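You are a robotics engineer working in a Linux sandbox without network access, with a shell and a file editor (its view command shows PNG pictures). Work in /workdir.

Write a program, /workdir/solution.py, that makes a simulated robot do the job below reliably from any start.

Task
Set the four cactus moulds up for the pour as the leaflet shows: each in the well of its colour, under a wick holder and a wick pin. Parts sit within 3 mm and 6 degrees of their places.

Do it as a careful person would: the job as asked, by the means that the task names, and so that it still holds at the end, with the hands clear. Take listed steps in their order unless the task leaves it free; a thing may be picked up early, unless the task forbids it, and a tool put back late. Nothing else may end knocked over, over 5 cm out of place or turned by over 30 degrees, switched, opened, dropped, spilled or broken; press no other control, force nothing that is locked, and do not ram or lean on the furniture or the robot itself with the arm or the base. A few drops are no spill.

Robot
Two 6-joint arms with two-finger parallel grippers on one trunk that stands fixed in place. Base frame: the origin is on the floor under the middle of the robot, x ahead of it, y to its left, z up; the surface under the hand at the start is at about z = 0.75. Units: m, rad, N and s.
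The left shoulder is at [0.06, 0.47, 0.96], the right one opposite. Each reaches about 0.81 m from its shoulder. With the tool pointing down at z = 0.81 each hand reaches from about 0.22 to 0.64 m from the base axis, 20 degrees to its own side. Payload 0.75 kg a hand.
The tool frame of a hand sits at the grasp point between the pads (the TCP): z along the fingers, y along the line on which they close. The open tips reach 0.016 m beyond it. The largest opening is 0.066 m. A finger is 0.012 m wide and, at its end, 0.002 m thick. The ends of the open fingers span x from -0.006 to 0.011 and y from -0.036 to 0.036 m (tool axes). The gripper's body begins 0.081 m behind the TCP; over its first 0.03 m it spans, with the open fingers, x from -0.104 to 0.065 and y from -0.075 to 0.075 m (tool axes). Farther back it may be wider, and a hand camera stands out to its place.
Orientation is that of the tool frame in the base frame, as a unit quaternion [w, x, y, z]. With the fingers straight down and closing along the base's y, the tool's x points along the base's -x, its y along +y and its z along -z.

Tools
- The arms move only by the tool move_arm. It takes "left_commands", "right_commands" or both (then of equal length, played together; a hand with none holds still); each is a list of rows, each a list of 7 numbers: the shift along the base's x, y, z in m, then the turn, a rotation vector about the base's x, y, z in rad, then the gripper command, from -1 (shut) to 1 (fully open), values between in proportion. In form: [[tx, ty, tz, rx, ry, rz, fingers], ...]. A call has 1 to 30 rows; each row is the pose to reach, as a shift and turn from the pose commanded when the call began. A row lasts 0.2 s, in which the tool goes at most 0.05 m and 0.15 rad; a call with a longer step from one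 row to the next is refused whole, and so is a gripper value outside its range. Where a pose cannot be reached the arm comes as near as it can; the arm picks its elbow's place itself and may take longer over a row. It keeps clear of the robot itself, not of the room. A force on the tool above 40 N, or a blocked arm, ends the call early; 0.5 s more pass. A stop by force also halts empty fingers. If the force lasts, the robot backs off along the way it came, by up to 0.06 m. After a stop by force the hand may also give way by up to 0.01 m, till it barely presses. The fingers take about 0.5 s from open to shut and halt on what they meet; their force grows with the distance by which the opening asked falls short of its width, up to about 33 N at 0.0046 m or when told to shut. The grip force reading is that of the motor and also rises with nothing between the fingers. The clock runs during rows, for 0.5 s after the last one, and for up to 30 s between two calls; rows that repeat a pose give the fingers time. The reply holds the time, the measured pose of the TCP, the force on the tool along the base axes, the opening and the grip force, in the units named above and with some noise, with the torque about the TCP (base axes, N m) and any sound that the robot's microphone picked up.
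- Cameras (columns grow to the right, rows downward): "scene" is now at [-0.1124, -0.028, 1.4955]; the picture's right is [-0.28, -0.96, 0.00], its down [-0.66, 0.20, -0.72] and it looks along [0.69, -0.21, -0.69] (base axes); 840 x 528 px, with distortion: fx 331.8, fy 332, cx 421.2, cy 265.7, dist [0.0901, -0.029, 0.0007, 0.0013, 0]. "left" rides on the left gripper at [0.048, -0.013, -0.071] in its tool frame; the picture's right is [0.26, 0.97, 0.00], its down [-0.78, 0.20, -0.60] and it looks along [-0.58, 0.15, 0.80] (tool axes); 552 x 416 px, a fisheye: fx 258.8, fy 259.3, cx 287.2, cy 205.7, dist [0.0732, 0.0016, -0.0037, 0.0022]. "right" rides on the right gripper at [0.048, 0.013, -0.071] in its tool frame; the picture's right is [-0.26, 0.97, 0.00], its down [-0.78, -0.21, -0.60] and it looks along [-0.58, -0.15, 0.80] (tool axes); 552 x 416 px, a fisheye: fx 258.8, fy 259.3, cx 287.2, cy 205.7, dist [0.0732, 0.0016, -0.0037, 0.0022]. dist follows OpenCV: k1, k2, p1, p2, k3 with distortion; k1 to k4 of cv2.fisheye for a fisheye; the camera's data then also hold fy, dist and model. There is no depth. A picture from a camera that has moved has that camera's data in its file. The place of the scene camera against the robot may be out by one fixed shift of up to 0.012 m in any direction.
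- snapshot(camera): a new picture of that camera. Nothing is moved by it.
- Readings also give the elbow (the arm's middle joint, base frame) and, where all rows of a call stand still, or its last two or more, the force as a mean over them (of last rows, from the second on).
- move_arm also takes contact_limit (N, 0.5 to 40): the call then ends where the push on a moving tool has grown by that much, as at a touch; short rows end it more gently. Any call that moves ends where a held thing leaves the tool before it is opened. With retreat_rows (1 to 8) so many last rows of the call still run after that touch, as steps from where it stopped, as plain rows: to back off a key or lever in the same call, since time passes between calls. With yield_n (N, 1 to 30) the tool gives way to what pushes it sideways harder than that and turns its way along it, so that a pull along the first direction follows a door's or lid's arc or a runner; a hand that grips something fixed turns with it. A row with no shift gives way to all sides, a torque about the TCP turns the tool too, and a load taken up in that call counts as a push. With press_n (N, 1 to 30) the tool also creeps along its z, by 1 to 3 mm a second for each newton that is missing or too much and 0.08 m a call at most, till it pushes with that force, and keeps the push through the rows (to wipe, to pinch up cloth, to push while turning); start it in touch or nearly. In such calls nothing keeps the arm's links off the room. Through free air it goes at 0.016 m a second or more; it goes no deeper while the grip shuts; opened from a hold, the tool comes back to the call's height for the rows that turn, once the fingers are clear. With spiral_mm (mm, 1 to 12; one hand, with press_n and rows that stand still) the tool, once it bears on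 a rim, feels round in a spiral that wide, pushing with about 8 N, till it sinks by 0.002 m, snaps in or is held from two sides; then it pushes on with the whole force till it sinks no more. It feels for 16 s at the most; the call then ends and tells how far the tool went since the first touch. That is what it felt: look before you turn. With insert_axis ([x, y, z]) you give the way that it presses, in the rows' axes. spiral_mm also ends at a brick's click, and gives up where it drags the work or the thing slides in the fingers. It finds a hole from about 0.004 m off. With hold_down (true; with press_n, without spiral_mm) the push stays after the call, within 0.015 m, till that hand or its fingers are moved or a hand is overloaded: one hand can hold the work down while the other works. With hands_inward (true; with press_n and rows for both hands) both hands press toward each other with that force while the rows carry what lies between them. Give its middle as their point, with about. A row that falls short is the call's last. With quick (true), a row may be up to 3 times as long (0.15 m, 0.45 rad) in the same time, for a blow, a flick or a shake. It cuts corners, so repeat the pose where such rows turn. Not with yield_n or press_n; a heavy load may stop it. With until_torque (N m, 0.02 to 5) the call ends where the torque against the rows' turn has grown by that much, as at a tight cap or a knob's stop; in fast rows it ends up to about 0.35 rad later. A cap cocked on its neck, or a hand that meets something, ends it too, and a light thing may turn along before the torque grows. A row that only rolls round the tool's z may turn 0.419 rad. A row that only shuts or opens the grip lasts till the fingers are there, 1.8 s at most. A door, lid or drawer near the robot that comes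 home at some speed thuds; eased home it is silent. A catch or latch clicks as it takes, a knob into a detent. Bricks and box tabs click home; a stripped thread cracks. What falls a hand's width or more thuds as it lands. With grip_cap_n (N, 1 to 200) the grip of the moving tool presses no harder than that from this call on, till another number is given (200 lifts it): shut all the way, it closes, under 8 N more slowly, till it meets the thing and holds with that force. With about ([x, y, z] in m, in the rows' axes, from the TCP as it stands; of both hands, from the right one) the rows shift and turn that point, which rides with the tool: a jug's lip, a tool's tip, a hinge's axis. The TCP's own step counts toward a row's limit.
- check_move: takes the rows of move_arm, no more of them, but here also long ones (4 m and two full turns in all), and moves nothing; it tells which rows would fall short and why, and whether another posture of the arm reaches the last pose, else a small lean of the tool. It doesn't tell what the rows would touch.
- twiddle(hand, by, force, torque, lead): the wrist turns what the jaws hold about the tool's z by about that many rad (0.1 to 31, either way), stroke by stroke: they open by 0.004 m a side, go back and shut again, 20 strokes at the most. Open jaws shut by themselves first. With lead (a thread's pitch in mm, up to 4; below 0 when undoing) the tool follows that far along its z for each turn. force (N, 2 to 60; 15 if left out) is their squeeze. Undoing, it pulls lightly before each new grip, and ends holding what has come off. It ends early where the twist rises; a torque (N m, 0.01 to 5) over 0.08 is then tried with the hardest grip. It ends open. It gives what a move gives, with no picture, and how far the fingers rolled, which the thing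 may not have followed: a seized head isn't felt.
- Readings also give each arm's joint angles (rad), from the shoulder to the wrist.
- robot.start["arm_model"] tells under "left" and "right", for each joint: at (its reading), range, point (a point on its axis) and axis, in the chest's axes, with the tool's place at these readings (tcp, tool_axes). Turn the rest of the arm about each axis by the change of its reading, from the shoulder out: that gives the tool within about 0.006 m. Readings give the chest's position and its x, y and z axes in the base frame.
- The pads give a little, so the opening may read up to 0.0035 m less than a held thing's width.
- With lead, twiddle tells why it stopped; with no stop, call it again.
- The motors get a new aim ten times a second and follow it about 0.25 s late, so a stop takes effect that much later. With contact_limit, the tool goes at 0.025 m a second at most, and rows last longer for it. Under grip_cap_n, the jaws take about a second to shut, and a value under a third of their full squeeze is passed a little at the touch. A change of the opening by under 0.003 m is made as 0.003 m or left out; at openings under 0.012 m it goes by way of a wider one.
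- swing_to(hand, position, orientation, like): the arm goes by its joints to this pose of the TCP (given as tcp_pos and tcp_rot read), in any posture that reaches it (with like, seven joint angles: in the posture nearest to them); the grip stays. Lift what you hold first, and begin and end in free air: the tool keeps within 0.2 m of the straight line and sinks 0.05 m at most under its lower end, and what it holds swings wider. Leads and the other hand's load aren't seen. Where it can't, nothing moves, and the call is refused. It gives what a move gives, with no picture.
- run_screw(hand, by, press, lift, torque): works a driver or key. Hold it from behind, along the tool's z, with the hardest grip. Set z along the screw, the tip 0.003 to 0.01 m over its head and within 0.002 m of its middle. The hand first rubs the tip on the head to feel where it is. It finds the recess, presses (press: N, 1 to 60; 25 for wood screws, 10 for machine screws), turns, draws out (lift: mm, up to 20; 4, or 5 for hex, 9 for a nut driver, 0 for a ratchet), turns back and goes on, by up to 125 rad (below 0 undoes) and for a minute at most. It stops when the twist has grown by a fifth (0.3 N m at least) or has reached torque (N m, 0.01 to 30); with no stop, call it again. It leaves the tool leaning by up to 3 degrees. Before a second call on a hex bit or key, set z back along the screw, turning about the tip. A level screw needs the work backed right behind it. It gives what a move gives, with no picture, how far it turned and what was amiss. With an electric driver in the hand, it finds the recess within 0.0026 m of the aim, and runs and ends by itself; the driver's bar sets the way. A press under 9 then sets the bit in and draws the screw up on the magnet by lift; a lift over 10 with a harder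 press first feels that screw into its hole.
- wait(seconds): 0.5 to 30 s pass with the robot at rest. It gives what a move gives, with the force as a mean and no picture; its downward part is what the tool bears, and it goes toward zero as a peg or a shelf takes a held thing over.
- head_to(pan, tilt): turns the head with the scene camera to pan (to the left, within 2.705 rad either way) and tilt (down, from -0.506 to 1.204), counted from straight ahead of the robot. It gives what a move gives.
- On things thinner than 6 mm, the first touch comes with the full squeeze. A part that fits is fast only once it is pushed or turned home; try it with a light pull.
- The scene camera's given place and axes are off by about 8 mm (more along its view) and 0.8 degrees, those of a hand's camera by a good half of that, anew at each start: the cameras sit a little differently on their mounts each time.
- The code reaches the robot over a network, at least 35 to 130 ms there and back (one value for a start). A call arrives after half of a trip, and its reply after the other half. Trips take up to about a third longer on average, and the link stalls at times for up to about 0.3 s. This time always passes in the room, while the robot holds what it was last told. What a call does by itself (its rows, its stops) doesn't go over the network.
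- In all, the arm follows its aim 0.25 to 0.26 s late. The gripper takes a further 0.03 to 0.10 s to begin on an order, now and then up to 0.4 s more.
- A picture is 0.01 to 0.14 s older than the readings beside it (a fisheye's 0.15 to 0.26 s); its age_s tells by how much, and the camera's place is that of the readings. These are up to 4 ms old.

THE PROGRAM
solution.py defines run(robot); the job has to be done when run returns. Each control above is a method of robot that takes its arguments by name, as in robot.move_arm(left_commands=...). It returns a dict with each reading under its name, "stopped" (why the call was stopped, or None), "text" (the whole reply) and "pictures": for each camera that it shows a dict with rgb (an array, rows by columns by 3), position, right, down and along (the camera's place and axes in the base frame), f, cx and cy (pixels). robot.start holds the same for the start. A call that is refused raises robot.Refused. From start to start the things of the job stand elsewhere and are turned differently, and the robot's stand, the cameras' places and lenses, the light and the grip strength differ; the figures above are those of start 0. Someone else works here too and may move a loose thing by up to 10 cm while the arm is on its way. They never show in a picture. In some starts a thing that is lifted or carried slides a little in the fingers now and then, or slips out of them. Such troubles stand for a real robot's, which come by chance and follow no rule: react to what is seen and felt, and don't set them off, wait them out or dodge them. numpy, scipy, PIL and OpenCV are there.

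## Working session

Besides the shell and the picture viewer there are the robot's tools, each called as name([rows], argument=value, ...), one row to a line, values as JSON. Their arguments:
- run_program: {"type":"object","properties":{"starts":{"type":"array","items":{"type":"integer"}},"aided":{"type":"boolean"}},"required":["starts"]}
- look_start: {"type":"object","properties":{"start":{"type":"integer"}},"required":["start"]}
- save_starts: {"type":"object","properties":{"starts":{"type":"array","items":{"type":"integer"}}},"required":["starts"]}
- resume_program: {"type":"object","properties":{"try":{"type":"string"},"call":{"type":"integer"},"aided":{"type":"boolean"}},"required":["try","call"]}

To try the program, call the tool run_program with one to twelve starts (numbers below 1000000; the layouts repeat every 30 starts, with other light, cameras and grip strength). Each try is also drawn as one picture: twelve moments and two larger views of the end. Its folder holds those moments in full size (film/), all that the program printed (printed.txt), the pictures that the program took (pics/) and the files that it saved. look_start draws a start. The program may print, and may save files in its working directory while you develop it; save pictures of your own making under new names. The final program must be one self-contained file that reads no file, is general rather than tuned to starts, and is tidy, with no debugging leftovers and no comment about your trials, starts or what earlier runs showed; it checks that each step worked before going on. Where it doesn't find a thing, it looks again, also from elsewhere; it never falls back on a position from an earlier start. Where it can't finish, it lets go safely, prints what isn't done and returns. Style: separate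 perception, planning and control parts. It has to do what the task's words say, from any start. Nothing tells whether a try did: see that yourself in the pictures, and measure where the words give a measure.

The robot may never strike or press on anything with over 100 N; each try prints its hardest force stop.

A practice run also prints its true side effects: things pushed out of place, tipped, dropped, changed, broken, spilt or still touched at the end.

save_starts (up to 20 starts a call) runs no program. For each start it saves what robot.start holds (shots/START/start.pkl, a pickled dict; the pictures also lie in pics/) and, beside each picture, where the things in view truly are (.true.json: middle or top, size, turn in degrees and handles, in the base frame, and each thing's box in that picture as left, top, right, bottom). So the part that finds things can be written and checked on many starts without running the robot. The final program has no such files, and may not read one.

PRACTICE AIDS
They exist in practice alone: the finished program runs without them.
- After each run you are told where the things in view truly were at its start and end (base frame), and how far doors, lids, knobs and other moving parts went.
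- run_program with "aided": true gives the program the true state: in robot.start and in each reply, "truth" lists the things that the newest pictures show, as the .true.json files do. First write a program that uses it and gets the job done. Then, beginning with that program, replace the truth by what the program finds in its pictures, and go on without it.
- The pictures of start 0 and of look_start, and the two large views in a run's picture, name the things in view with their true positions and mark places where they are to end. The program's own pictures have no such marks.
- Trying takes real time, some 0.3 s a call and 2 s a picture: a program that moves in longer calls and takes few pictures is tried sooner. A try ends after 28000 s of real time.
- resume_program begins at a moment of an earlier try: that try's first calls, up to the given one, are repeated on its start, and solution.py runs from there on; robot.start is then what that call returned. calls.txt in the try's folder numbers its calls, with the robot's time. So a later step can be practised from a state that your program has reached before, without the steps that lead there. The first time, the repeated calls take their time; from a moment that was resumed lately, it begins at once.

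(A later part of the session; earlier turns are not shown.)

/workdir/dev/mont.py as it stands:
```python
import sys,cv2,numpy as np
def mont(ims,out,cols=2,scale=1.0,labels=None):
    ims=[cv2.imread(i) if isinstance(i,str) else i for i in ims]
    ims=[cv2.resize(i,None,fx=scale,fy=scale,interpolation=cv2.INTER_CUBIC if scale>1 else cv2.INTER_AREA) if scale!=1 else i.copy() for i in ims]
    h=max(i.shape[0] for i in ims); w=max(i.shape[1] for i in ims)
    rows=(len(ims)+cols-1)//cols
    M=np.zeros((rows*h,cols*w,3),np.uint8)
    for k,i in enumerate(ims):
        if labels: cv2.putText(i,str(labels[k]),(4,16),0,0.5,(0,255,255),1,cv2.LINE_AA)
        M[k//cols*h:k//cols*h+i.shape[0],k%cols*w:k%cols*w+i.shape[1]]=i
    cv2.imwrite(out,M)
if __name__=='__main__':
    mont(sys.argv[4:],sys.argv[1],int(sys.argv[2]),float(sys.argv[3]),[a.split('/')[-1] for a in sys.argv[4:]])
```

run_program(starts=[3006,3001,3002,3003,3008,3009,3011,3013,3016,3019,3024,3025])

```text
start 3006: the program ran to its end; ended at 843 s after 523 calls; force stops 0; side effects: none; picture: runs/054_start3006/film.png
truly, at the start (base frame, m): pink cactus mould middle [0.515, 0.185, 0.779], turned -90.0 degrees; three-hole wick holder middle [0.515, -0.33, 0.773], turned -90.0 degrees; wick pin middle [0.385, -0.29, 0.792], turned -90.0 degrees; blue cactus mould middle [0.415, 0.185, 0.779], turned -90.0 degrees; three-hole wick holder middle [0.515, -0.37, 0.773], turned -90.0 degrees; wick pin middle [0.385, -0.34, 0.792], turned -90.0 degrees; yellow cactus mould middle [0.515, 0.097, 0.779], turned -90.0 degrees; three-hole wick holder middle [0.515, -0.41, 0.773], turned -90.0 degrees; wick pin middle [0.385, -0.39, 0.792], turned -90.0 degrees; purple cactus mould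 middle [0.415, 0.097, 0.779], turned -90.0 degrees; three-hole wick holder middle [0.515, -0.45, 0.773], turned -90.0 degrees; wick pin middle [0.385, -0.44, 0.792], turned -90.0 degrees; cactus mould board middle [0.455, -0.12, 0.778], turned -90.0 degrees; mould stand middle [0.515, -0.12, 0.789], turned -90.0 degrees; seven-cup succulent mould middle [0.661, -0.163, 0.836], turned -80.0 degrees; kitchen scale tare button middle [0.639, -0.03, 0.769], slid to -0.0 (shut 0.0, open 0.002)
truly, at the end (base frame, m): pink cactus mould middle [0.515, 0.0, 0.787], turned -90.0 degrees; three-hole wick holder middle [0.515, 0.0, 0.81], turned 90.0 degrees; wick pin middle [0.515, 0.001, 0.799], turned -87.0 degrees; blue cactus mould middle [0.516, -0.08, 0.787], turned -89.0 degrees; three-hole wick holder middle [0.515, -0.081, 0.81], turned -90.0 degrees; wick pin middle [0.515, -0.081, 0.799], turned -92.0 degrees; yellow cactus mould middle [0.516, -0.16, 0.787], turned -90.0 degrees; three-hole wick holder middle [0.515, -0.16, 0.81], turned -90.0 degrees; wick pin middle [0.515, -0.16, 0.799], turned -86.0 degrees; purple cactus mould middle [0.515, -0.24, 0.787], turned -90.0 degrees; three-hole wick holder middle [0.515, -0.24, 0.81], turned -90.0 degrees; wick pin middle [0.515, -0.24, 0.799], turned -89.0 degrees; small flower mould middle [0.634, -0.633, 0.756], turned -65.0 degrees
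truly, parts that move: kitchen scale tare button slides from 0 (shut) to 2 (open) mm: -0 at the start, -0 to -0 on the way, -0 at the end; tool case lid turns from 0 (shut) to 100 (open) degrees: -0 at the start, -0 to -0 on the way, -0 at the end

start 3001: the program ran to its end; ended at 802 s after 502 calls; force stops 0; side effects: none; picture: runs/054_start3001/film.png
truly, at the start (base frame, m): pink cactus mould middle [0.465, 0.235, 0.779], turned -90.0 degrees; three-hole wick holder middle [0.465, -0.28, 0.773], turned -90.0 degrees; wick pin middle [0.335, -0.24, 0.792], turned -90.0 degrees; blue cactus mould middle [0.365, 0.235, 0.779], turned -90.0 degrees; three-hole wick holder middle [0.465, -0.32, 0.773], turned -90.0 degrees; wick pin middle [0.335, -0.29, 0.792], turned -90.0 degrees; yellow cactus mould middle [0.465, 0.147, 0.779], turned -90.0 degrees; three-hole wick holder middle [0.465, -0.36, 0.773], turned -90.0 degrees; wick pin middle [0.335, -0.34, 0.792], turned -90.0 degrees; purple cactus mould middle [0.365, 0.147, 0.779], turned -90.0 degrees; three-hole wick holder middle [0.465, -0.4, 0.773], turned -90.0 degrees; wick pin middle [0.335, -0.39, 0.792], turned -90.0 degrees; cactus mould board middle [0.405, -0.07, 0.778], turned -90.0 degrees; brown mailer box middle [0.602, 0.35, 0.763], turned -88.0 degrees; mould stand middle [0.465, -0.07, 0.789], turned -90.0 degrees; tabbed wick middle [0.65, 0.265, 0.785], turned -90.0 degrees
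truly, at the end (base frame, m): pink cactus mould middle [0.465, 0.051, 0.787], turned -90.0 degrees; three-hole wick holder middle [0.465, 0.05, 0.81], turned 90.0 degrees; wick pin middle [0.465, 0.05, 0.799], turned -88.0 degrees; blue cactus mould middle [0.465, -0.029, 0.787], turned -90.0 degrees; three-hole wick holder middle [0.465, -0.03, 0.81], turned -90.0 degrees; wick pin middle [0.465, -0.03, 0.799], turned -87.0 degrees; yellow cactus mould middle [0.465, -0.11, 0.787], turned -90.0 degrees; three-hole wick holder middle [0.465, -0.109, 0.81], turned -90.0 degrees; wick pin middle [0.465, -0.109, 0.799], turned -90.0 degrees; purple cactus mould middle [0.465, -0.19, 0.787], turned -90.0 degrees; three-hole wick holder middle [0.465, -0.19, 0.81], turned -90.0 degrees; wick pin middle [0.464, -0.19, 0.799], turned -95.0 degrees; small flower mould middle [0.584, -0.583, 0.756], turned -65.0 degrees; cactus mould middle [0.587, -0.638, 0.769], turned -90.0 degrees; flat daisy mould middle [0.623, -0.511, 0.755], turned -77.0 degrees; ink pad middle [0.65, 0.495, 0.758], turned -90.0 degrees
truly, parts that move: kitchen scale tare button slides from 0 (shut) to 2 (open) mm: -0 at the start, -0 to -0 on the way, -0 at the end; tool case lid turns from 0 (shut) to 100 (open) degrees: -0 at the start, -0 to -0 on the way, -0 at the end; heat dial turns from 0 (shut) to 252 (open) degrees: 0 at the start, 0 to 0 on the way, 0 at the end
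advance: a part isn't where it was

start 3002: the program ran to its end; ended at 797 s after 500 calls; force stops 0; side effects: none; picture: runs/054_start3002/film.png
truly, at the start (base frame, m): pink cactus mould middle [0.415, 0.285, 0.779], turned -90.0 degrees; three-hole wick holder middle [0.415, -0.23, 0.773], turned -90.0 degrees; wick pin middle [0.285, -0.19, 0.792], turned -90.0 degrees; blue cactus mould middle [0.315, 0.285, 0.779], turned -90.0 degrees; three-hole wick holder middle [0.415, -0.27, 0.773], turned -90.0 degrees; wick pin middle [0.285, -0.24, 0.792], turned -90.0 degrees; yellow cactus mould middle [0.415, 0.197, 0.779], turned -90.0 degrees; three-hole wick holder middle [0.415, -0.31, 0.773], turned -90.0 degrees; wick pin middle [0.285, -0.29, 0.792], turned -90.0 degrees; purple cactus mould middle [0.315, 0.197, 0.779], turned -90.0 degrees; three-hole wick holder middle [0.415, -0.35, 0.773], turned -90.0 degrees; wick pin middle [0.285, -0.34, 0.792], turned -90.0 degrees; cactus mould board middle [0.355, -0.02, 0.778], turned -90.0 degrees; mould stand middle [0.415, -0.02, 0.789], turned -90.0 degrees; seven-cup succulent mould middle [0.561, -0.063, 0.836], turned -80.0 degrees; brown mailer box middle [0.552, 0.4, 0.763], turned -88.0 degrees
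truly, at the end (base frame, m): pink cactus mould middle [0.416, 0.1, 0.787], turned -89.0 degrees; three-hole wick holder middle [0.415, 0.1, 0.81], turned -90.0 degrees; wick pin middle [0.415, 0.1, 0.799], turned 50.0 degrees; blue cactus mould middle [0.416, 0.02, 0.787], turned -90.0 degrees; three-hole wick holder middle [0.415, 0.019, 0.81], turned -90.0 degrees; wick pin middle [0.415, 0.019, 0.799], turned -89.0 degrees; yellow cactus mould middle [0.415, -0.061, 0.787], turned -90.0 degrees; three-hole wick holder middle [0.415, -0.061, 0.81], turned -90.0 degrees; wick pin middle [0.415, -0.061, 0.799], turned -91.0 degrees; purple cactus mould middle [0.415, -0.141, 0.787], turned -90.0 degrees; three-hole wick holder middle [0.415, -0.141, 0.81], turned -90.0 degrees; wick pin middle [0.415, -0.141, 0.799], turned -88.0 degrees; cactus mould middle [0.537, -0.588, 0.769], turned -90.0 degrees; small flower mould middle [0.534, -0.533, 0.756], turned -65.0 degrees; brown mailer box middle [0.552, 0.4, 0.763], turned -88.0 degrees; flat daisy mould middle [0.573, -0.461, 0.755], turned -77.0 degrees
truly, parts that move: kitchen scale tare button slides from 0 (shut) to 2 (open) mm: -0 at the start, -0 to -0 on the way, -0 at the end; heat dial turns from 0 (shut) to 252 (open) degrees: 0 at the start, 0 to 0 on the way, 0 at the end; tool case lid turns from 0 (shut) to 100 (open) degrees: -0 at the start, -0 to -0 on the way, -0 at the end

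start 3003: the program ran to its end; ended at 753 s after 461 calls; force stops 0; side effects: none; picture: runs/054_start3003/film.png
truly, at the start (base frame, m): pink cactus mould middle [0.415, 0.185, 0.779], turned -90.0 degrees; three-hole wick holder middle [0.415, -0.33, 0.773], turned -90.0 degrees; wick pin middle [0.285, -0.29, 0.792], turned -90.0 degrees; blue cactus mould middle [0.315, 0.185, 0.779], turned -90.0 degrees; three-hole wick holder middle [0.415, -0.37, 0.773], turned -90.0 degrees; wick pin middle [0.285, -0.34, 0.792], turned -90.0 degrees; yellow cactus mould middle [0.415, 0.097, 0.779], turned -90.0 degrees; three-hole wick holder middle [0.415, -0.41, 0.773], turned -90.0 degrees; wick pin middle [0.285, -0.39, 0.792], turned -90.0 degrees; purple cactus mould middle [0.315, 0.097, 0.779], turned -90.0 degrees; three-hole wick holder middle [0.415, -0.45, 0.773], turned -90.0 degrees; wick pin middle [0.285, -0.44, 0.792], turned -90.0 degrees; mould stand middle [0.415, -0.12, 0.789], turned -90.0 degrees; cactus mould board middle [0.355, -0.12, 0.778], turned -90.0 degrees; seven-cup succulent mould middle [0.561, -0.163, 0.836], turned -80.0 degrees; brown mailer box middle [0.552, 0.3, 0.763], turned -88.0 degrees
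truly, at the end (base frame, m): pink cactus mould middle [0.414, 0.0, 0.787], turned -90.0 degrees; three-hole wick holder middle [0.415, 0.0, 0.81], turned -90.0 degrees; wick pin middle [0.415, 0.0, 0.799], turned -90.0 degrees; blue cactus mould middle [0.415, -0.08, 0.787], turned -90.0 degrees; three-hole wick holder middle [0.415, -0.08, 0.81], turned -90.0 degrees; wick pin middle [0.415, -0.08, 0.799], turned -115.0 degrees; yellow cactus mould middle [0.415, -0.16, 0.787], turned -90.0 degrees; three-hole wick holder middle [0.415, -0.161, 0.81], turned -90.0 degrees; wick pin middle [0.415, -0.16, 0.799], turned -90.0 degrees; purple cactus mould middle [0.415, -0.239, 0.787], turned -90.0 degrees; three-hole wick holder middle [0.415, -0.24, 0.81], turned -90.0 degrees; wick pin middle [0.414, -0.24, 0.799], turned -91.0 degrees; small flower mould middle [0.534, -0.633, 0.756], turned -65.0 degrees; flat daisy mould middle [0.573, -0.561, 0.755], turned -77.0 degrees; cactus mould middle [0.537, -0.688, 0.769], turned -90.0 degrees; ink pad middle [0.6, 0.445, 0.758], turned -90.0 degrees
truly, parts that move: kitchen scale tare button slides from 0 (shut) to 2 (open) mm: -0 at the start, -0 to -0 on the way, -0 at the end; tool case lid turns from 0 (shut) to 100 (open) degrees: -0 at the start, -0 to -0 on the way, -0 at the end
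advance: the left arm stopped: stopped in row 9 (left hand): the held thing left the tool; the commanded pose is now the measured one

start 3008: the program ran to its end; ended at 825 s after 503 calls; force stops 0; side effects: none; picture: runs/054_start3008/film.png
truly, at the start (base frame, m): pink cactus mould middle [0.465, 0.235, 0.779], turned -90.0 degrees; three-hole wick holder middle [0.465, -0.28, 0.773], turned -90.0 degrees; wick pin middle [0.335, -0.24, 0.792], turned -90.0 degrees; blue cactus mould middle [0.365, 0.235, 0.779], turned -90.0 degrees; three-hole wick holder middle [0.465, -0.32, 0.773], turned -90.0 degrees; wick pin middle [0.335, -0.29, 0.792], turned -90.0 degrees; yellow cactus mould middle [0.465, 0.147, 0.779], turned -90.0 degrees; three-hole wick holder middle [0.465, -0.36, 0.773], turned -90.0 degrees; wick pin middle [0.335, -0.34, 0.792], turned -90.0 degrees; purple cactus mould middle [0.365, 0.147, 0.779], turned -90.0 degrees; three-hole wick holder middle [0.465, -0.4, 0.773], turned -90.0 degrees; wick pin middle [0.335, -0.39, 0.792], turned -90.0 degrees; cactus mould board middle [0.405, -0.07, 0.778], turned -90.0 degrees; mould stand middle [0.465, -0.07, 0.789], turned -90.0 degrees; seven-cup succulent mould middle [0.611, -0.113, 0.836], turned -80.0 degrees; kitchen scale tare button middle [0.589, 0.02, 0.769], slid to -0.0 (shut 0.0, open 0.002)
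truly, at the end (base frame, m): pink cactus mould middle [0.465, 0.05, 0.787], turned -90.0 degrees; three-hole wick holder middle [0.464, 0.05, 0.81], turned 90.0 degrees; wick pin middle [0.465, 0.05, 0.799], turned -88.0 degrees; blue cactus mould middle [0.465, -0.03, 0.787], turned -90.0 degrees; three-hole wick holder middle [0.464, -0.03, 0.81], turned -90.0 degrees; wick pin middle [0.465, -0.03, 0.799], turned -89.0 degrees; yellow cactus mould middle [0.465, -0.109, 0.787], turned -90.0 degrees; three-hole wick holder middle [0.465, -0.111, 0.81], turned -90.0 degrees; wick pin middle [0.464, -0.111, 0.799], turned -87.0 degrees; purple cactus mould middle [0.464, -0.19, 0.787], turned -90.0 degrees; three-hole wick holder middle [0.464, -0.191, 0.81], turned -90.0 degrees; wick pin middle [0.464, -0.191, 0.799], turned -92.0 degrees; small flower mould middle [0.585, -0.583, 0.756], turned -65.0 degrees; cactus mould middle [0.588, -0.638, 0.769], turned -90.0 degrees; flat daisy mould middle [0.623, -0.511, 0.755], turned -77.0 degrees; ink pad middle [0.65, 0.495, 0.758], turned -90.0 degrees
truly, parts that move: kitchen scale tare button slides from 0 (shut) to 2 (open) mm: -0 at the start, -0 to -0 on the way, -0 at the end; tool case lid turns from 0 (shut) to 100 (open) degrees: -0 at the start, -0 to -0 on the way, -0 at the end
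advance: a part isn't where it was

start 3009: the program ran to its end; ended at 802 s after 513 calls; force stops 0; side effects: none; picture: runs/054_start3009/film.png
truly, at the start (base frame, m): pink cactus mould middle [0.415, 0.235, 0.779], turned -90.0 degrees; three-hole wick holder middle [0.415, -0.28, 0.773], turned -90.0 degrees; wick pin middle [0.285, -0.24, 0.792], turned -90.0 degrees; blue cactus mould middle [0.315, 0.235, 0.779], turned -90.0 degrees; three-hole wick holder middle [0.415, -0.32, 0.773], turned -90.0 degrees; wick pin middle [0.285, -0.29, 0.792], turned -90.0 degrees; yellow cactus mould middle [0.415, 0.147, 0.779], turned -90.0 degrees; three-hole wick holder middle [0.415, -0.36, 0.773], turned -90.0 degrees; wick pin middle [0.285, -0.34, 0.792], turned -90.0 degrees; purple cactus mould middle [0.315, 0.147, 0.779], turned -90.0 degrees; three-hole wick holder middle [0.415, -0.4, 0.773], turned -90.0 degrees; wick pin middle [0.285, -0.39, 0.792], turned -90.0 degrees; mould stand middle [0.415, -0.07, 0.789], turned -90.0 degrees; cactus mould board middle [0.355, -0.07, 0.778], turned -90.0 degrees; seven-cup succulent mould middle [0.561, -0.113, 0.836], turned -80.0 degrees; kitchen scale tare button middle [0.539, 0.02, 0.769], slid to -0.0 (shut 0.0, open 0.002)
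truly, at the end (base frame, m): pink cactus mould middle [0.416, 0.05, 0.787], turned -90.0 degrees; three-hole wick holder middle [0.415, 0.05, 0.81], turned -90.0 degrees; wick pin middle [0.415, 0.05, 0.799], turned -88.0 degrees; blue cactus mould middle [0.414, -0.03, 0.787], turned -90.0 degrees; three-hole wick holder middle [0.415, -0.031, 0.81], turned -90.0 degrees; wick pin middle [0.415, -0.031, 0.799], turned -96.0 degrees; yellow cactus mould middle [0.415, -0.111, 0.787], turned -90.0 degrees; three-hole wick holder middle [0.415, -0.111, 0.81], turned -90.0 degrees; wick pin middle [0.414, -0.111, 0.799], turned -89.0 degrees; purple cactus mould middle [0.415, -0.19, 0.787], turned -90.0 degrees; three-hole wick holder middle [0.415, -0.191, 0.81], turned -90.0 degrees; wick pin middle [0.415, -0.191, 0.799], turned -96.0 degrees; small flower mould middle [0.535, -0.583, 0.756], turned -65.0 degrees; cactus mould middle [0.538, -0.638, 0.769], turned -90.0 degrees; flat daisy mould middle [0.573, -0.511, 0.755], turned -77.0 degrees; ink pad middle [0.6, 0.495, 0.758], turned -90.0 degrees
truly, parts that move: kitchen scale tare button slides from 0 (shut) to 2 (open) mm: -0 at the start, -0 to -0 on the way, -0 at the end; tool case lid turns from 0 (shut) to 100 (open) degrees: -0 at the start, -0 to -0 on the way, -0 at the end

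start 3011: the program ran to its end; ended at 765 s after 493 calls; force stops 0; side effects: none; picture: runs/054_start3011/film.png
truly, at the start (base frame, m): pink cactus mould middle [0.415, 0.185, 0.779], turned -90.0 degrees; three-hole wick holder middle [0.415, -0.33, 0.773], turned -90.0 degrees; wick pin middle [0.285, -0.29, 0.792], turned -90.0 degrees; blue cactus mould middle [0.315, 0.185, 0.779], turned -90.0 degrees; three-hole wick holder middle [0.415, -0.37, 0.773], turned -90.0 degrees; wick pin middle [0.285, -0.34, 0.792], turned -90.0 degrees; yellow cactus mould middle [0.415, 0.097, 0.779], turned -90.0 degrees; three-hole wick holder middle [0.415, -0.41, 0.773], turned -90.0 degrees; wick pin middle [0.285, -0.39, 0.792], turned -90.0 degrees; purple cactus mould middle [0.315, 0.097, 0.779], turned -90.0 degrees; three-hole wick holder middle [0.415, -0.45, 0.773], turned -90.0 degrees; wick pin middle [0.285, -0.44, 0.792], turned -90.0 degrees; mould stand middle [0.415, -0.12, 0.789], turned -90.0 degrees; cactus mould board middle [0.355, -0.12, 0.778], turned -90.0 degrees; brown mailer box middle [0.552, 0.3, 0.763], turned -88.0 degrees; seven-cup succulent mould middle [0.561, -0.163, 0.836], turned -80.0 degrees
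truly, at the end (base frame, m): pink cactus mould middle [0.415, -0.001, 0.787], turned -90.0 degrees; three-hole wick holder middle [0.415, -0.001, 0.81], turned -90.0 degrees; wick pin middle [0.414, -0.001, 0.799], turned -90.0 degrees; blue cactus mould middle [0.415, -0.081, 0.787], turned -90.0 degrees; three-hole wick holder middle [0.414, -0.08, 0.81], turned -90.0 degrees; wick pin middle [0.415, -0.08, 0.799], turned -90.0 degrees; yellow cactus mould middle [0.415, -0.161, 0.787], turned -90.0 degrees; three-hole wick holder middle [0.415, -0.161, 0.81], turned -90.0 degrees; wick pin middle [0.415, -0.161, 0.799], turned -104.0 degrees; purple cactus mould middle [0.415, -0.24, 0.787], turned -92.0 degrees; three-hole wick holder middle [0.415, -0.241, 0.81], turned -90.0 degrees; wick pin middle [0.415, -0.24, 0.799], turned -90.0 degrees; small flower mould middle [0.534, -0.633, 0.756], turned -65.0 degrees; flat daisy mould middle [0.573, -0.561, 0.755], turned -77.0 degrees; cactus mould middle [0.537, -0.688, 0.769], turned -90.0 degrees; ink pad middle [0.6, 0.445, 0.758], turned -90.0 degrees
truly, parts that move: kitchen scale tare button slides from 0 (shut) to 2 (open) mm: -0 at the start, -0 to -0 on the way, -0 at the end; tool case lid turns from 0 (shut) to 100 (open) degrees: -0 at the start, -0 to -0 on the way, -0 at the end

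start 3013: the program ran to its end; ended at 753 s after 458 calls; force stops 0; side effects: none; picture: runs/054_start3013/film.png
truly, at the start (base frame, m): pink cactus mould middle [0.415, 0.185, 0.779], turned -90.0 degrees; three-hole wick holder middle [0.415, -0.33, 0.773], turned -90.0 degrees; wick pin middle [0.285, -0.29, 0.792], turned -90.0 degrees; blue cactus mould middle [0.315, 0.185, 0.779], turned -90.0 degrees; three-hole wick holder middle [0.415, -0.37, 0.773], turned -90.0 degrees; wick pin middle [0.285, -0.34, 0.792], turned -90.0 degrees; yellow cactus mould middle [0.415, 0.097, 0.779], turned -90.0 degrees; three-hole wick holder middle [0.415, -0.41, 0.773], turned -90.0 degrees; wick pin middle [0.285, -0.39, 0.792], turned -90.0 degrees; purple cactus mould middle [0.315, 0.097, 0.779], turned -90.0 degrees; three-hole wick holder middle [0.415, -0.45, 0.773], turned -90.0 degrees; wick pin middle [0.285, -0.44, 0.792], turned -90.0 degrees; mould stand middle [0.415, -0.12, 0.789], turned -90.0 degrees; cactus mould board middle [0.355, -0.12, 0.778], turned -90.0 degrees; seven-cup succulent mould middle [0.561, -0.163, 0.836], turned -80.0 degrees; kitchen scale tare button middle [0.539, -0.03, 0.769], slid to -0.0 (shut 0.0, open 0.002)
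truly, at the end (base frame, m): pink cactus mould middle [0.415, 0.0, 0.787], turned -90.0 degrees; three-hole wick holder middle [0.415, -0.001, 0.81], turned -90.0 degrees; wick pin middle [0.415, 0.0, 0.799], turned -86.0 degrees; blue cactus mould middle [0.415, -0.08, 0.787], turned -90.0 degrees; three-hole wick holder middle [0.415, -0.081, 0.81], turned -90.0 degrees; wick pin middle [0.414, -0.081, 0.799], turned -89.0 degrees; yellow cactus mould middle [0.415, -0.16, 0.787], turned -90.0 degrees; three-hole wick holder middle [0.415, -0.161, 0.81], turned -90.0 degrees; wick pin middle [0.415, -0.161, 0.799], turned -94.0 degrees; purple cactus mould middle [0.415, -0.241, 0.787], turned -90.0 degrees; three-hole wick holder middle [0.415, -0.24, 0.81], turned -90.0 degrees; wick pin middle [0.414, -0.24, 0.799], turned -90.0 degrees; small flower mould middle [0.534, -0.633, 0.756], turned -65.0 degrees; flat daisy mould middle [0.573, -0.561, 0.755], turned -77.0 degrees; cactus mould middle [0.537, -0.688, 0.769], turned -90.0 degrees; ink pad middle [0.6, 0.445, 0.758], turned -90.0 degrees
truly, parts that move: kitchen scale tare button slides from 0 (shut) to 2 (open) mm: -0 at the start, -0 to -0 on the way, -0 at the end; heat dial turns from 0 (shut) to 252 (open) degrees: 0 at the start, 0 to 0 on the way, 0 at the end; tool case lid turns from 0 (shut) to 100 (open) degrees: -0 at the start, -0 to -0 on the way, -0 at the end

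start 3016: the program ran to its end; ended at 754 s after 461 calls; force stops 0; side effects: none; picture: runs/054_start3016/film.png
truly, at the start (base frame, m): pink cactus mould middle [0.415, 0.185, 0.779], turned -90.0 degrees; three-hole wick holder middle [0.415, -0.33, 0.773], turned -90.0 degrees; wick pin middle [0.285, -0.29, 0.792], turned -90.0 degrees; blue cactus mould middle [0.315, 0.185, 0.779], turned -90.0 degrees; three-hole wick holder middle [0.415, -0.37, 0.773], turned -90.0 degrees; wick pin middle [0.285, -0.34, 0.792], turned -90.0 degrees; yellow cactus mould middle [0.415, 0.097, 0.779], turned -90.0 degrees; three-hole wick holder middle [0.415, -0.41, 0.773], turned -90.0 degrees; wick pin middle [0.285, -0.39, 0.792], turned -90.0 degrees; purple cactus mould middle [0.315, 0.097, 0.779], turned -90.0 degrees; three-hole wick holder middle [0.415, -0.45, 0.773], turned -90.0 degrees; wick pin middle [0.285, -0.44, 0.792], turned -90.0 degrees; mould stand middle [0.415, -0.12, 0.789], turned -90.0 degrees; cactus mould board middle [0.355, -0.12, 0.778], turned -90.0 degrees; seven-cup succulent mould middle [0.561, -0.163, 0.836], turned -80.0 degrees; kitchen scale tare button middle [0.539, -0.03, 0.769], slid to -0.0 (shut 0.0, open 0.002)
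truly, at the end (base frame, m): pink cactus mould middle [0.415, 0.0, 0.787], turned -90.0 degrees; three-hole wick holder middle [0.415, 0.0, 0.81], turned -90.0 degrees; wick pin middle [0.415, -0.001, 0.799], turned -88.0 degrees; blue cactus mould middle [0.415, -0.08, 0.787], turned -90.0 degrees; three-hole wick holder middle [0.415, -0.08, 0.81], turned -90.0 degrees; wick pin middle [0.415, -0.08, 0.799], turned -90.0 degrees; yellow cactus mould middle [0.416, -0.16, 0.787], turned -90.0 degrees; three-hole wick holder middle [0.415, -0.159, 0.81], turned -90.0 degrees; wick pin middle [0.416, -0.16, 0.799], turned -93.0 degrees; purple cactus mould middle [0.415, -0.24, 0.787], turned -91.0 degrees; three-hole wick holder middle [0.415, -0.24, 0.81], turned -90.0 degrees; wick pin middle [0.415, -0.24, 0.799], turned -89.0 degrees; small flower mould middle [0.535, -0.633, 0.756], turned -65.0 degrees; flat daisy mould middle [0.573, -0.561, 0.755], turned -77.0 degrees; cactus mould middle [0.538, -0.688, 0.769], turned -90.0 degrees; ink pad middle [0.6, 0.445, 0.758], turned -90.0 degrees
truly, parts that move: kitchen scale tare button slides from 0 (shut) to 2 (open) mm: -0 at the start, -0 to -0 on the way, -0 at the end; tool case lid turns from 0 (shut) to 100 (open) degrees: -0 at the start, -0 to -0 on the way, -0 at the end
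advance: a part isn't where it was

start 3019: the program ran to its end; ended at 845 s after 533 calls; force stops 0; side effects: none; picture: runs/054_start3019/film.png
truly, at the start (base frame, m): pink cactus mould middle [0.415, 0.235, 0.779], turned -90.0 degrees; three-hole wick holder middle [0.415, -0.28, 0.773], turned -90.0 degrees; wick pin middle [0.285, -0.24, 0.792], turned -90.0 degrees; blue cactus mould middle [0.315, 0.235, 0.779], turned -90.0 degrees; three-hole wick holder middle [0.415, -0.32, 0.773], turned -90.0 degrees; wick pin middle [0.285, -0.29, 0.792], turned -90.0 degrees; yellow cactus mould middle [0.415, 0.147, 0.779], turned -90.0 degrees; three-hole wick holder middle [0.415, -0.36, 0.773], turned -90.0 degrees; wick pin middle [0.285, -0.34, 0.792], turned -90.0 degrees; purple cactus mould middle [0.315, 0.147, 0.779], turned -90.0 degrees; three-hole wick holder middle [0.415, -0.4, 0.773], turned -90.0 degrees; wick pin middle [0.285, -0.39, 0.792], turned -90.0 degrees; mould stand middle [0.415, -0.07, 0.789], turned -90.0 degrees; cactus mould board middle [0.355, -0.07, 0.778], turned -90.0 degrees; brown mailer box middle [0.552, 0.35, 0.763], turned -88.0 degrees; seven-cup succulent mould middle [0.561, -0.113, 0.836], turned -80.0 degrees
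truly, at the end (base frame, m): pink cactus mould middle [0.416, 0.05, 0.787], turned -90.0 degrees; three-hole wick holder middle [0.415, 0.049, 0.81], turned -90.0 degrees; wick pin middle [0.415, 0.049, 0.799], turned -90.0 degrees; blue cactus mould middle [0.415, -0.031, 0.787], turned -92.0 degrees; three-hole wick holder middle [0.415, -0.031, 0.81], turned -90.0 degrees; wick pin middle [0.415, -0.031, 0.799], turned -87.0 degrees; yellow cactus mould middle [0.415, -0.111, 0.787], turned -90.0 degrees; three-hole wick holder middle [0.415, -0.111, 0.81], turned -90.0 degrees; wick pin middle [0.415, -0.11, 0.799], turned -86.0 degrees; purple cactus mould middle [0.414, -0.19, 0.787], turned -90.0 degrees; three-hole wick holder middle [0.415, -0.19, 0.81], turned -90.0 degrees; wick pin middle [0.415, -0.19, 0.799], turned -88.0 degrees; small flower mould middle [0.534, -0.583, 0.756], turned -65.0 degrees; cactus mould middle [0.537, -0.638, 0.769], turned -90.0 degrees; flat daisy mould middle [0.573, -0.511, 0.755], turned -77.0 degrees; ink pad middle [0.6, 0.495, 0.758], turned -90.0 degrees
truly, parts that move: kitchen scale tare button slides from 0 (shut) to 2 (open) mm: -0 at the start, -0 to -0 on the way, -0 at the end; tool case lid turns from 0 (shut) to 100 (open) degrees: -0 at the start, -0 to -0 on the way, -0 at the end
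advance: a part isn't where it was

start 3024: the program ran to its end; ended at 886 s after 556 calls; force stops 0; side effects: none; picture: runs/054_start3024/film.png
truly, at the start (base frame, m): pink cactus mould middle [0.465, 0.235, 0.779], turned -90.0 degrees; three-hole wick holder middle [0.465, -0.28, 0.773], turned -90.0 degrees; wick pin middle [0.335, -0.24, 0.792], turned -90.0 degrees; blue cactus mould middle [0.365, 0.235, 0.779], turned -90.0 degrees; three-hole wick holder middle [0.465, -0.32, 0.773], turned -90.0 degrees; wick pin middle [0.335, -0.29, 0.792], turned -90.0 degrees; yellow cactus mould middle [0.465, 0.147, 0.779], turned -90.0 degrees; three-hole wick holder middle [0.465, -0.36, 0.773], turned -90.0 degrees; wick pin middle [0.335, -0.34, 0.792], turned -90.0 degrees; purple cactus mould middle [0.365, 0.147, 0.779], turned -90.0 degrees; three-hole wick holder middle [0.465, -0.4, 0.773], turned -90.0 degrees; wick pin middle [0.335, -0.39, 0.792], turned -90.0 degrees; cactus mould board middle [0.405, -0.07, 0.778], turned -90.0 degrees; mould stand middle [0.465, -0.07, 0.789], turned -90.0 degrees; seven-cup succulent mould middle [0.611, -0.113, 0.836], turned -80.0 degrees; kitchen scale tare button middle [0.589, 0.02, 0.769], slid to -0.0 (shut 0.0, open 0.002)
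truly, at the end (base frame, m): pink cactus mould middle [0.465, 0.05, 0.787], turned -90.0 degrees; three-hole wick holder middle [0.465, 0.05, 0.81], turned 90.0 degrees; wick pin middle [0.465, 0.05, 0.799], turned -90.0 degrees; blue cactus mould middle [0.465, -0.031, 0.787], turned -90.0 degrees; three-hole wick holder middle [0.465, -0.03, 0.81], turned -90.0 degrees; wick pin middle [0.465, -0.03, 0.799], turned -88.0 degrees; yellow cactus mould middle [0.465, -0.11, 0.787], turned -90.0 degrees; three-hole wick holder middle [0.465, -0.11, 0.81], turned -90.0 degrees; wick pin middle [0.464, -0.111, 0.799], turned -88.0 degrees; purple cactus mould middle [0.465, -0.19, 0.787], turned -90.0 degrees; three-hole wick holder middle [0.465, -0.19, 0.81], turned -90.0 degrees; wick pin middle [0.464, -0.191, 0.799], turned -88.0 degrees; small flower mould middle [0.585, -0.583, 0.756], turned -65.0 degrees; cactus mould middle [0.588, -0.638, 0.769], turned -90.0 degrees; flat daisy mould middle [0.623, -0.511, 0.755], turned -77.0 degrees; ink pad middle [0.65, 0.495, 0.758], turned -90.0 degrees
truly, parts that move: kitchen scale tare button slides from 0 (shut) to 2 (open) mm: -0 at the start, -0 to -0 on the way, -0 at the end; tool case lid turns from 0 (shut) to 100 (open) degrees: -0 at the start, -0 to -0 on the way, -0 at the end
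advance: the part has come to sit too badly in the fingers

start 3025: the program ran to its end; ended at 763 s after 488 calls; force stops 0; side effects: none; picture: runs/054_start3025/film.png
truly, at the start (base frame, m): pink cactus mould middle [0.515, 0.085, 0.779], turned -90.0 degrees; three-hole wick holder middle [0.515, -0.43, 0.773], turned -90.0 degrees; wick pin middle [0.385, -0.39, 0.792], turned -90.0 degrees; blue cactus mould middle [0.415, 0.085, 0.779], turned -90.0 degrees; three-hole wick holder middle [0.515, -0.47, 0.773], turned -90.0 degrees; wick pin middle [0.385, -0.44, 0.792], turned -90.0 degrees; yellow cactus mould middle [0.515, -0.003, 0.779], turned -90.0 degrees; three-hole wick holder middle [0.515, -0.51, 0.773], turned -90.0 degrees; wick pin middle [0.385, -0.49, 0.792], turned -90.0 degrees; purple cactus mould middle [0.415, -0.003, 0.779], turned -90.0 degrees; three-hole wick holder middle [0.515, -0.55, 0.773], turned -90.0 degrees; wick pin middle [0.385, -0.54, 0.792], turned -90.0 degrees; cactus mould board middle [0.455, -0.22, 0.778], turned -90.0 degrees; mould stand middle [0.515, -0.22, 0.789], turned -90.0 degrees; seven-cup succulent mould middle [0.661, -0.263, 0.836], turned -80.0 degrees; kitchen scale tare button middle [0.639, -0.13, 0.769], slid to -0.0 (shut 0.0, open 0.002)
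truly, at the end (base frame, m): pink cactus mould middle [0.514, -0.1, 0.787], turned -88.0 degrees; three-hole wick holder middle [0.514, -0.1, 0.81], turned -90.0 degrees; wick pin middle [0.515, -0.1, 0.799], turned -88.0 degrees; blue cactus mould middle [0.515, -0.18, 0.787], turned -90.0 degrees; three-hole wick holder middle [0.514, -0.181, 0.81], turned -90.0 degrees; wick pin middle [0.514, -0.181, 0.799], turned -90.0 degrees; yellow cactus mould middle [0.514, -0.26, 0.787], turned -90.0 degrees; three-hole wick holder middle [0.514, -0.26, 0.81], turned -90.0 degrees; wick pin middle [0.514, -0.261, 0.799], turned -92.0 degrees; purple cactus mould middle [0.514, -0.34, 0.787], turned -90.0 degrees; three-hole wick holder middle [0.514, -0.34, 0.81], turned -90.0 degrees; wick pin middle [0.514, -0.339, 0.799], turned -90.0 degrees; cactus mould board middle [0.455, -0.22, 0.778], turned -90.0 degrees; mould stand middle [0.515, -0.22, 0.789], turned -90.0 degrees
truly, parts that move: kitchen scale tare button slides from 0 (shut) to 2 (open) mm: -0 at the start, -0 to -0 on the way, -0 at the end; tool case lid turns from 0 (shut) to 100 (open) degrees: -0 at the start, -0 to -0 on the way, -0 at the end
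advance: a part isn't where it was
advance: the part has come to sit too badly in the fingers
```

```bash
cd /workdir && python3 - <<'EOF'
import sys,glob,cv2,re
sys.path.insert(0,'/workdir/dev')
from mont import mont
ims=[];lab=[]
key=lambda f:int(f.split('/')[-1].split('_')[0])
for d in sorted(glob.glob('runs/054_*')):
    F=sorted(glob.glob(d+'/pics/*.png'),key=key)[-4:]
    for f in F:
        im=cv2.imread(f); x=295 if 'right' in f else 280; ims.append(im[15:185,x-85:x+85]); lab.append(d.split('start')[1])
mont(ims,'v/c1.png',8,1.0,lab)
EOF
grep -n "wait" -B3 runs/054_start3003/calls.txt; ls runs/054_start3003/pics | wc -l; cat dev/around.py
```

```text
179-179 313.8 s snapshot
180-180 316.3 s move_arm
181-181 319.1 s move_arm
182:182 321.2 s wait
350
# pictures of an unlogged run near given calls: around.py RUN cols scale n...
import sys,glob,cv2
sys.path.insert(0,'/workdir/dev')
from mont import mont
def near(run,ns):
    d=glob.glob(f'/workdir/runs/{run}*')[0]
    snaps=[int(l.split()[0]) for l in open(d+'/calls.txt') if l.split()[-1]=='snapshot']
    F=sorted((f for f in glob.glob(d+'/pics/*.png') if '/000_' not in f),key=lambda f:int(f.split('/')[-1].split('_')[0]))
    out=[]
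    for n in ns:
        k=max(i for i,s in enumerate(snaps) if s<=n); out.append((F[k-len(snaps)],f'{run[-4:]} {snaps[k]}'))
    return out
if __name__=='__main__':
    items=[]
    for spec in sys.argv[3:]:
        run,ns=spec.split(':'); items+=near(run,list(map(int,ns.split(','))))
    mont([i[0] for i in items],'/workdir/v/a.png',int(sys.argv[1]),float(sys.argv[2]),[i[1] for i in items])
```

View /workdir/v/c1.png

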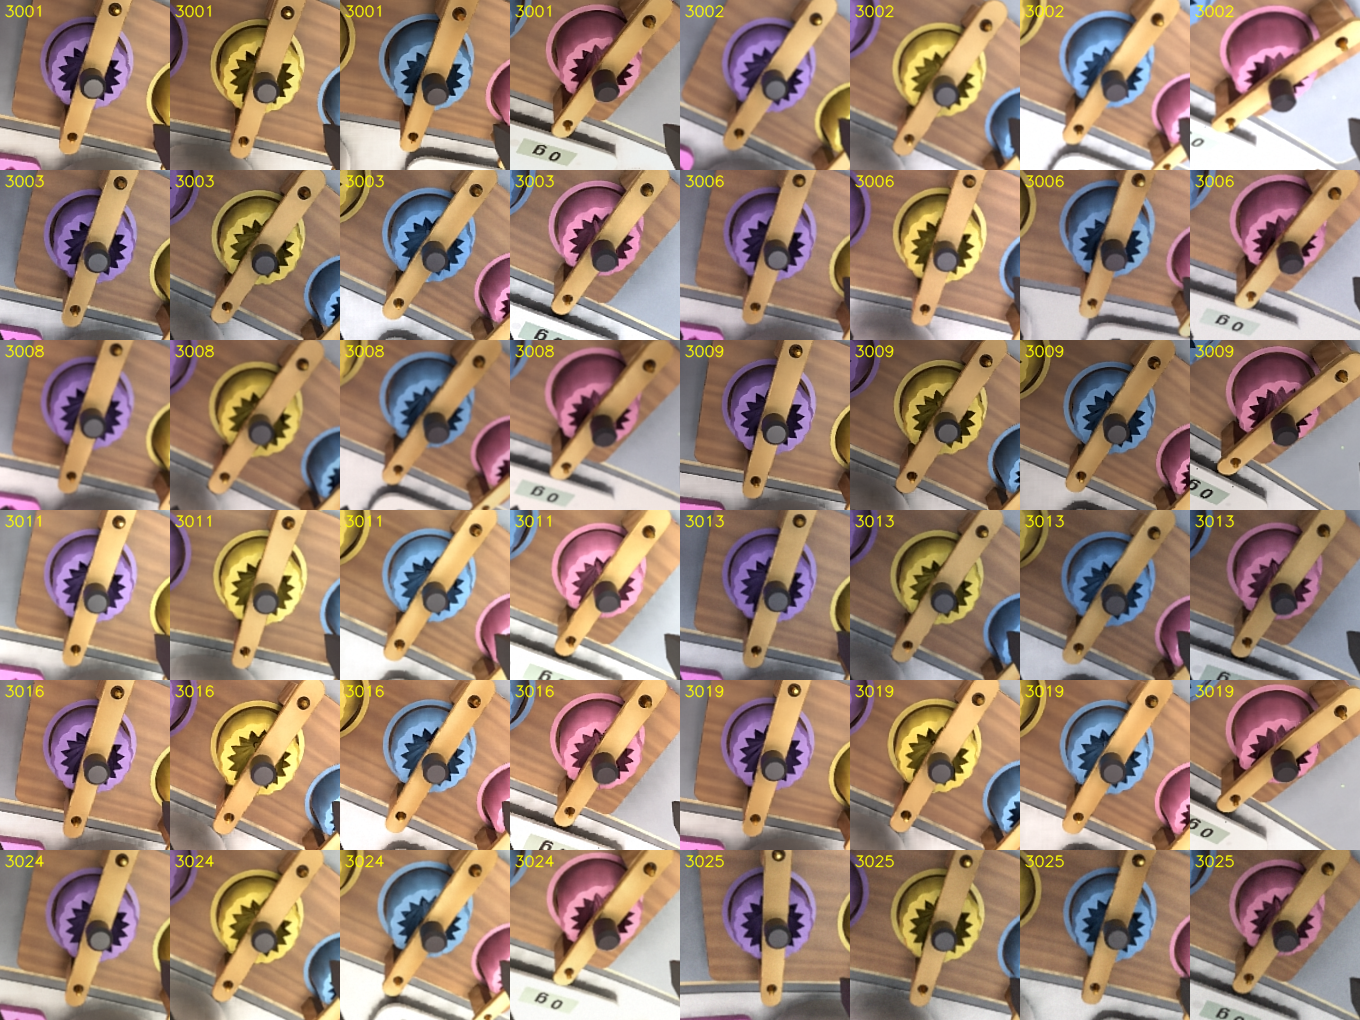

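```bash
cd /workdir && python3 dev/around.py 3 0.6 054_start3003:179,187,192; md5sum solution.py /tmp/final_054.py; cmp solution.py runs/054_start3003/solution.py && echo same-as-tried; grep -nE "open\(\"|open\('|pickle|truth|imread|imwrite|TODO|start [0-9]|debug|^import|^from" solution.py
```

```text
18b9256b3c051ab45b45f40930d6fa13  solution.py
18b9256b3c051ab45b45f40930d6fa13  /tmp/final_054.py
same-as-tried
14:from collections import Counter, namedtuple
15:from itertools import product
17:import cv2
18:import numpy as np
19:from scipy.linalg import block_diag
20:from scipy.spatial import ConvexHull
21:from scipy.spatial.transform import Rotation
```

View /workdir/v/a.png

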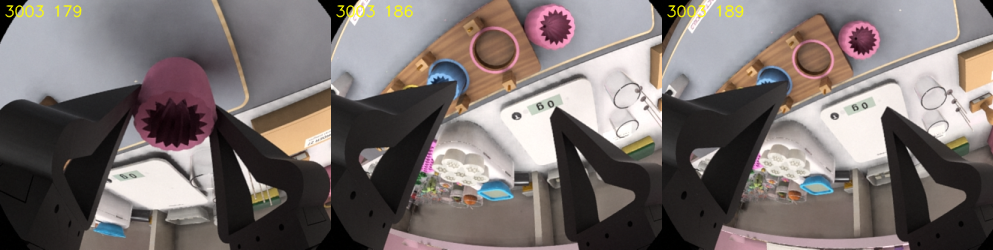

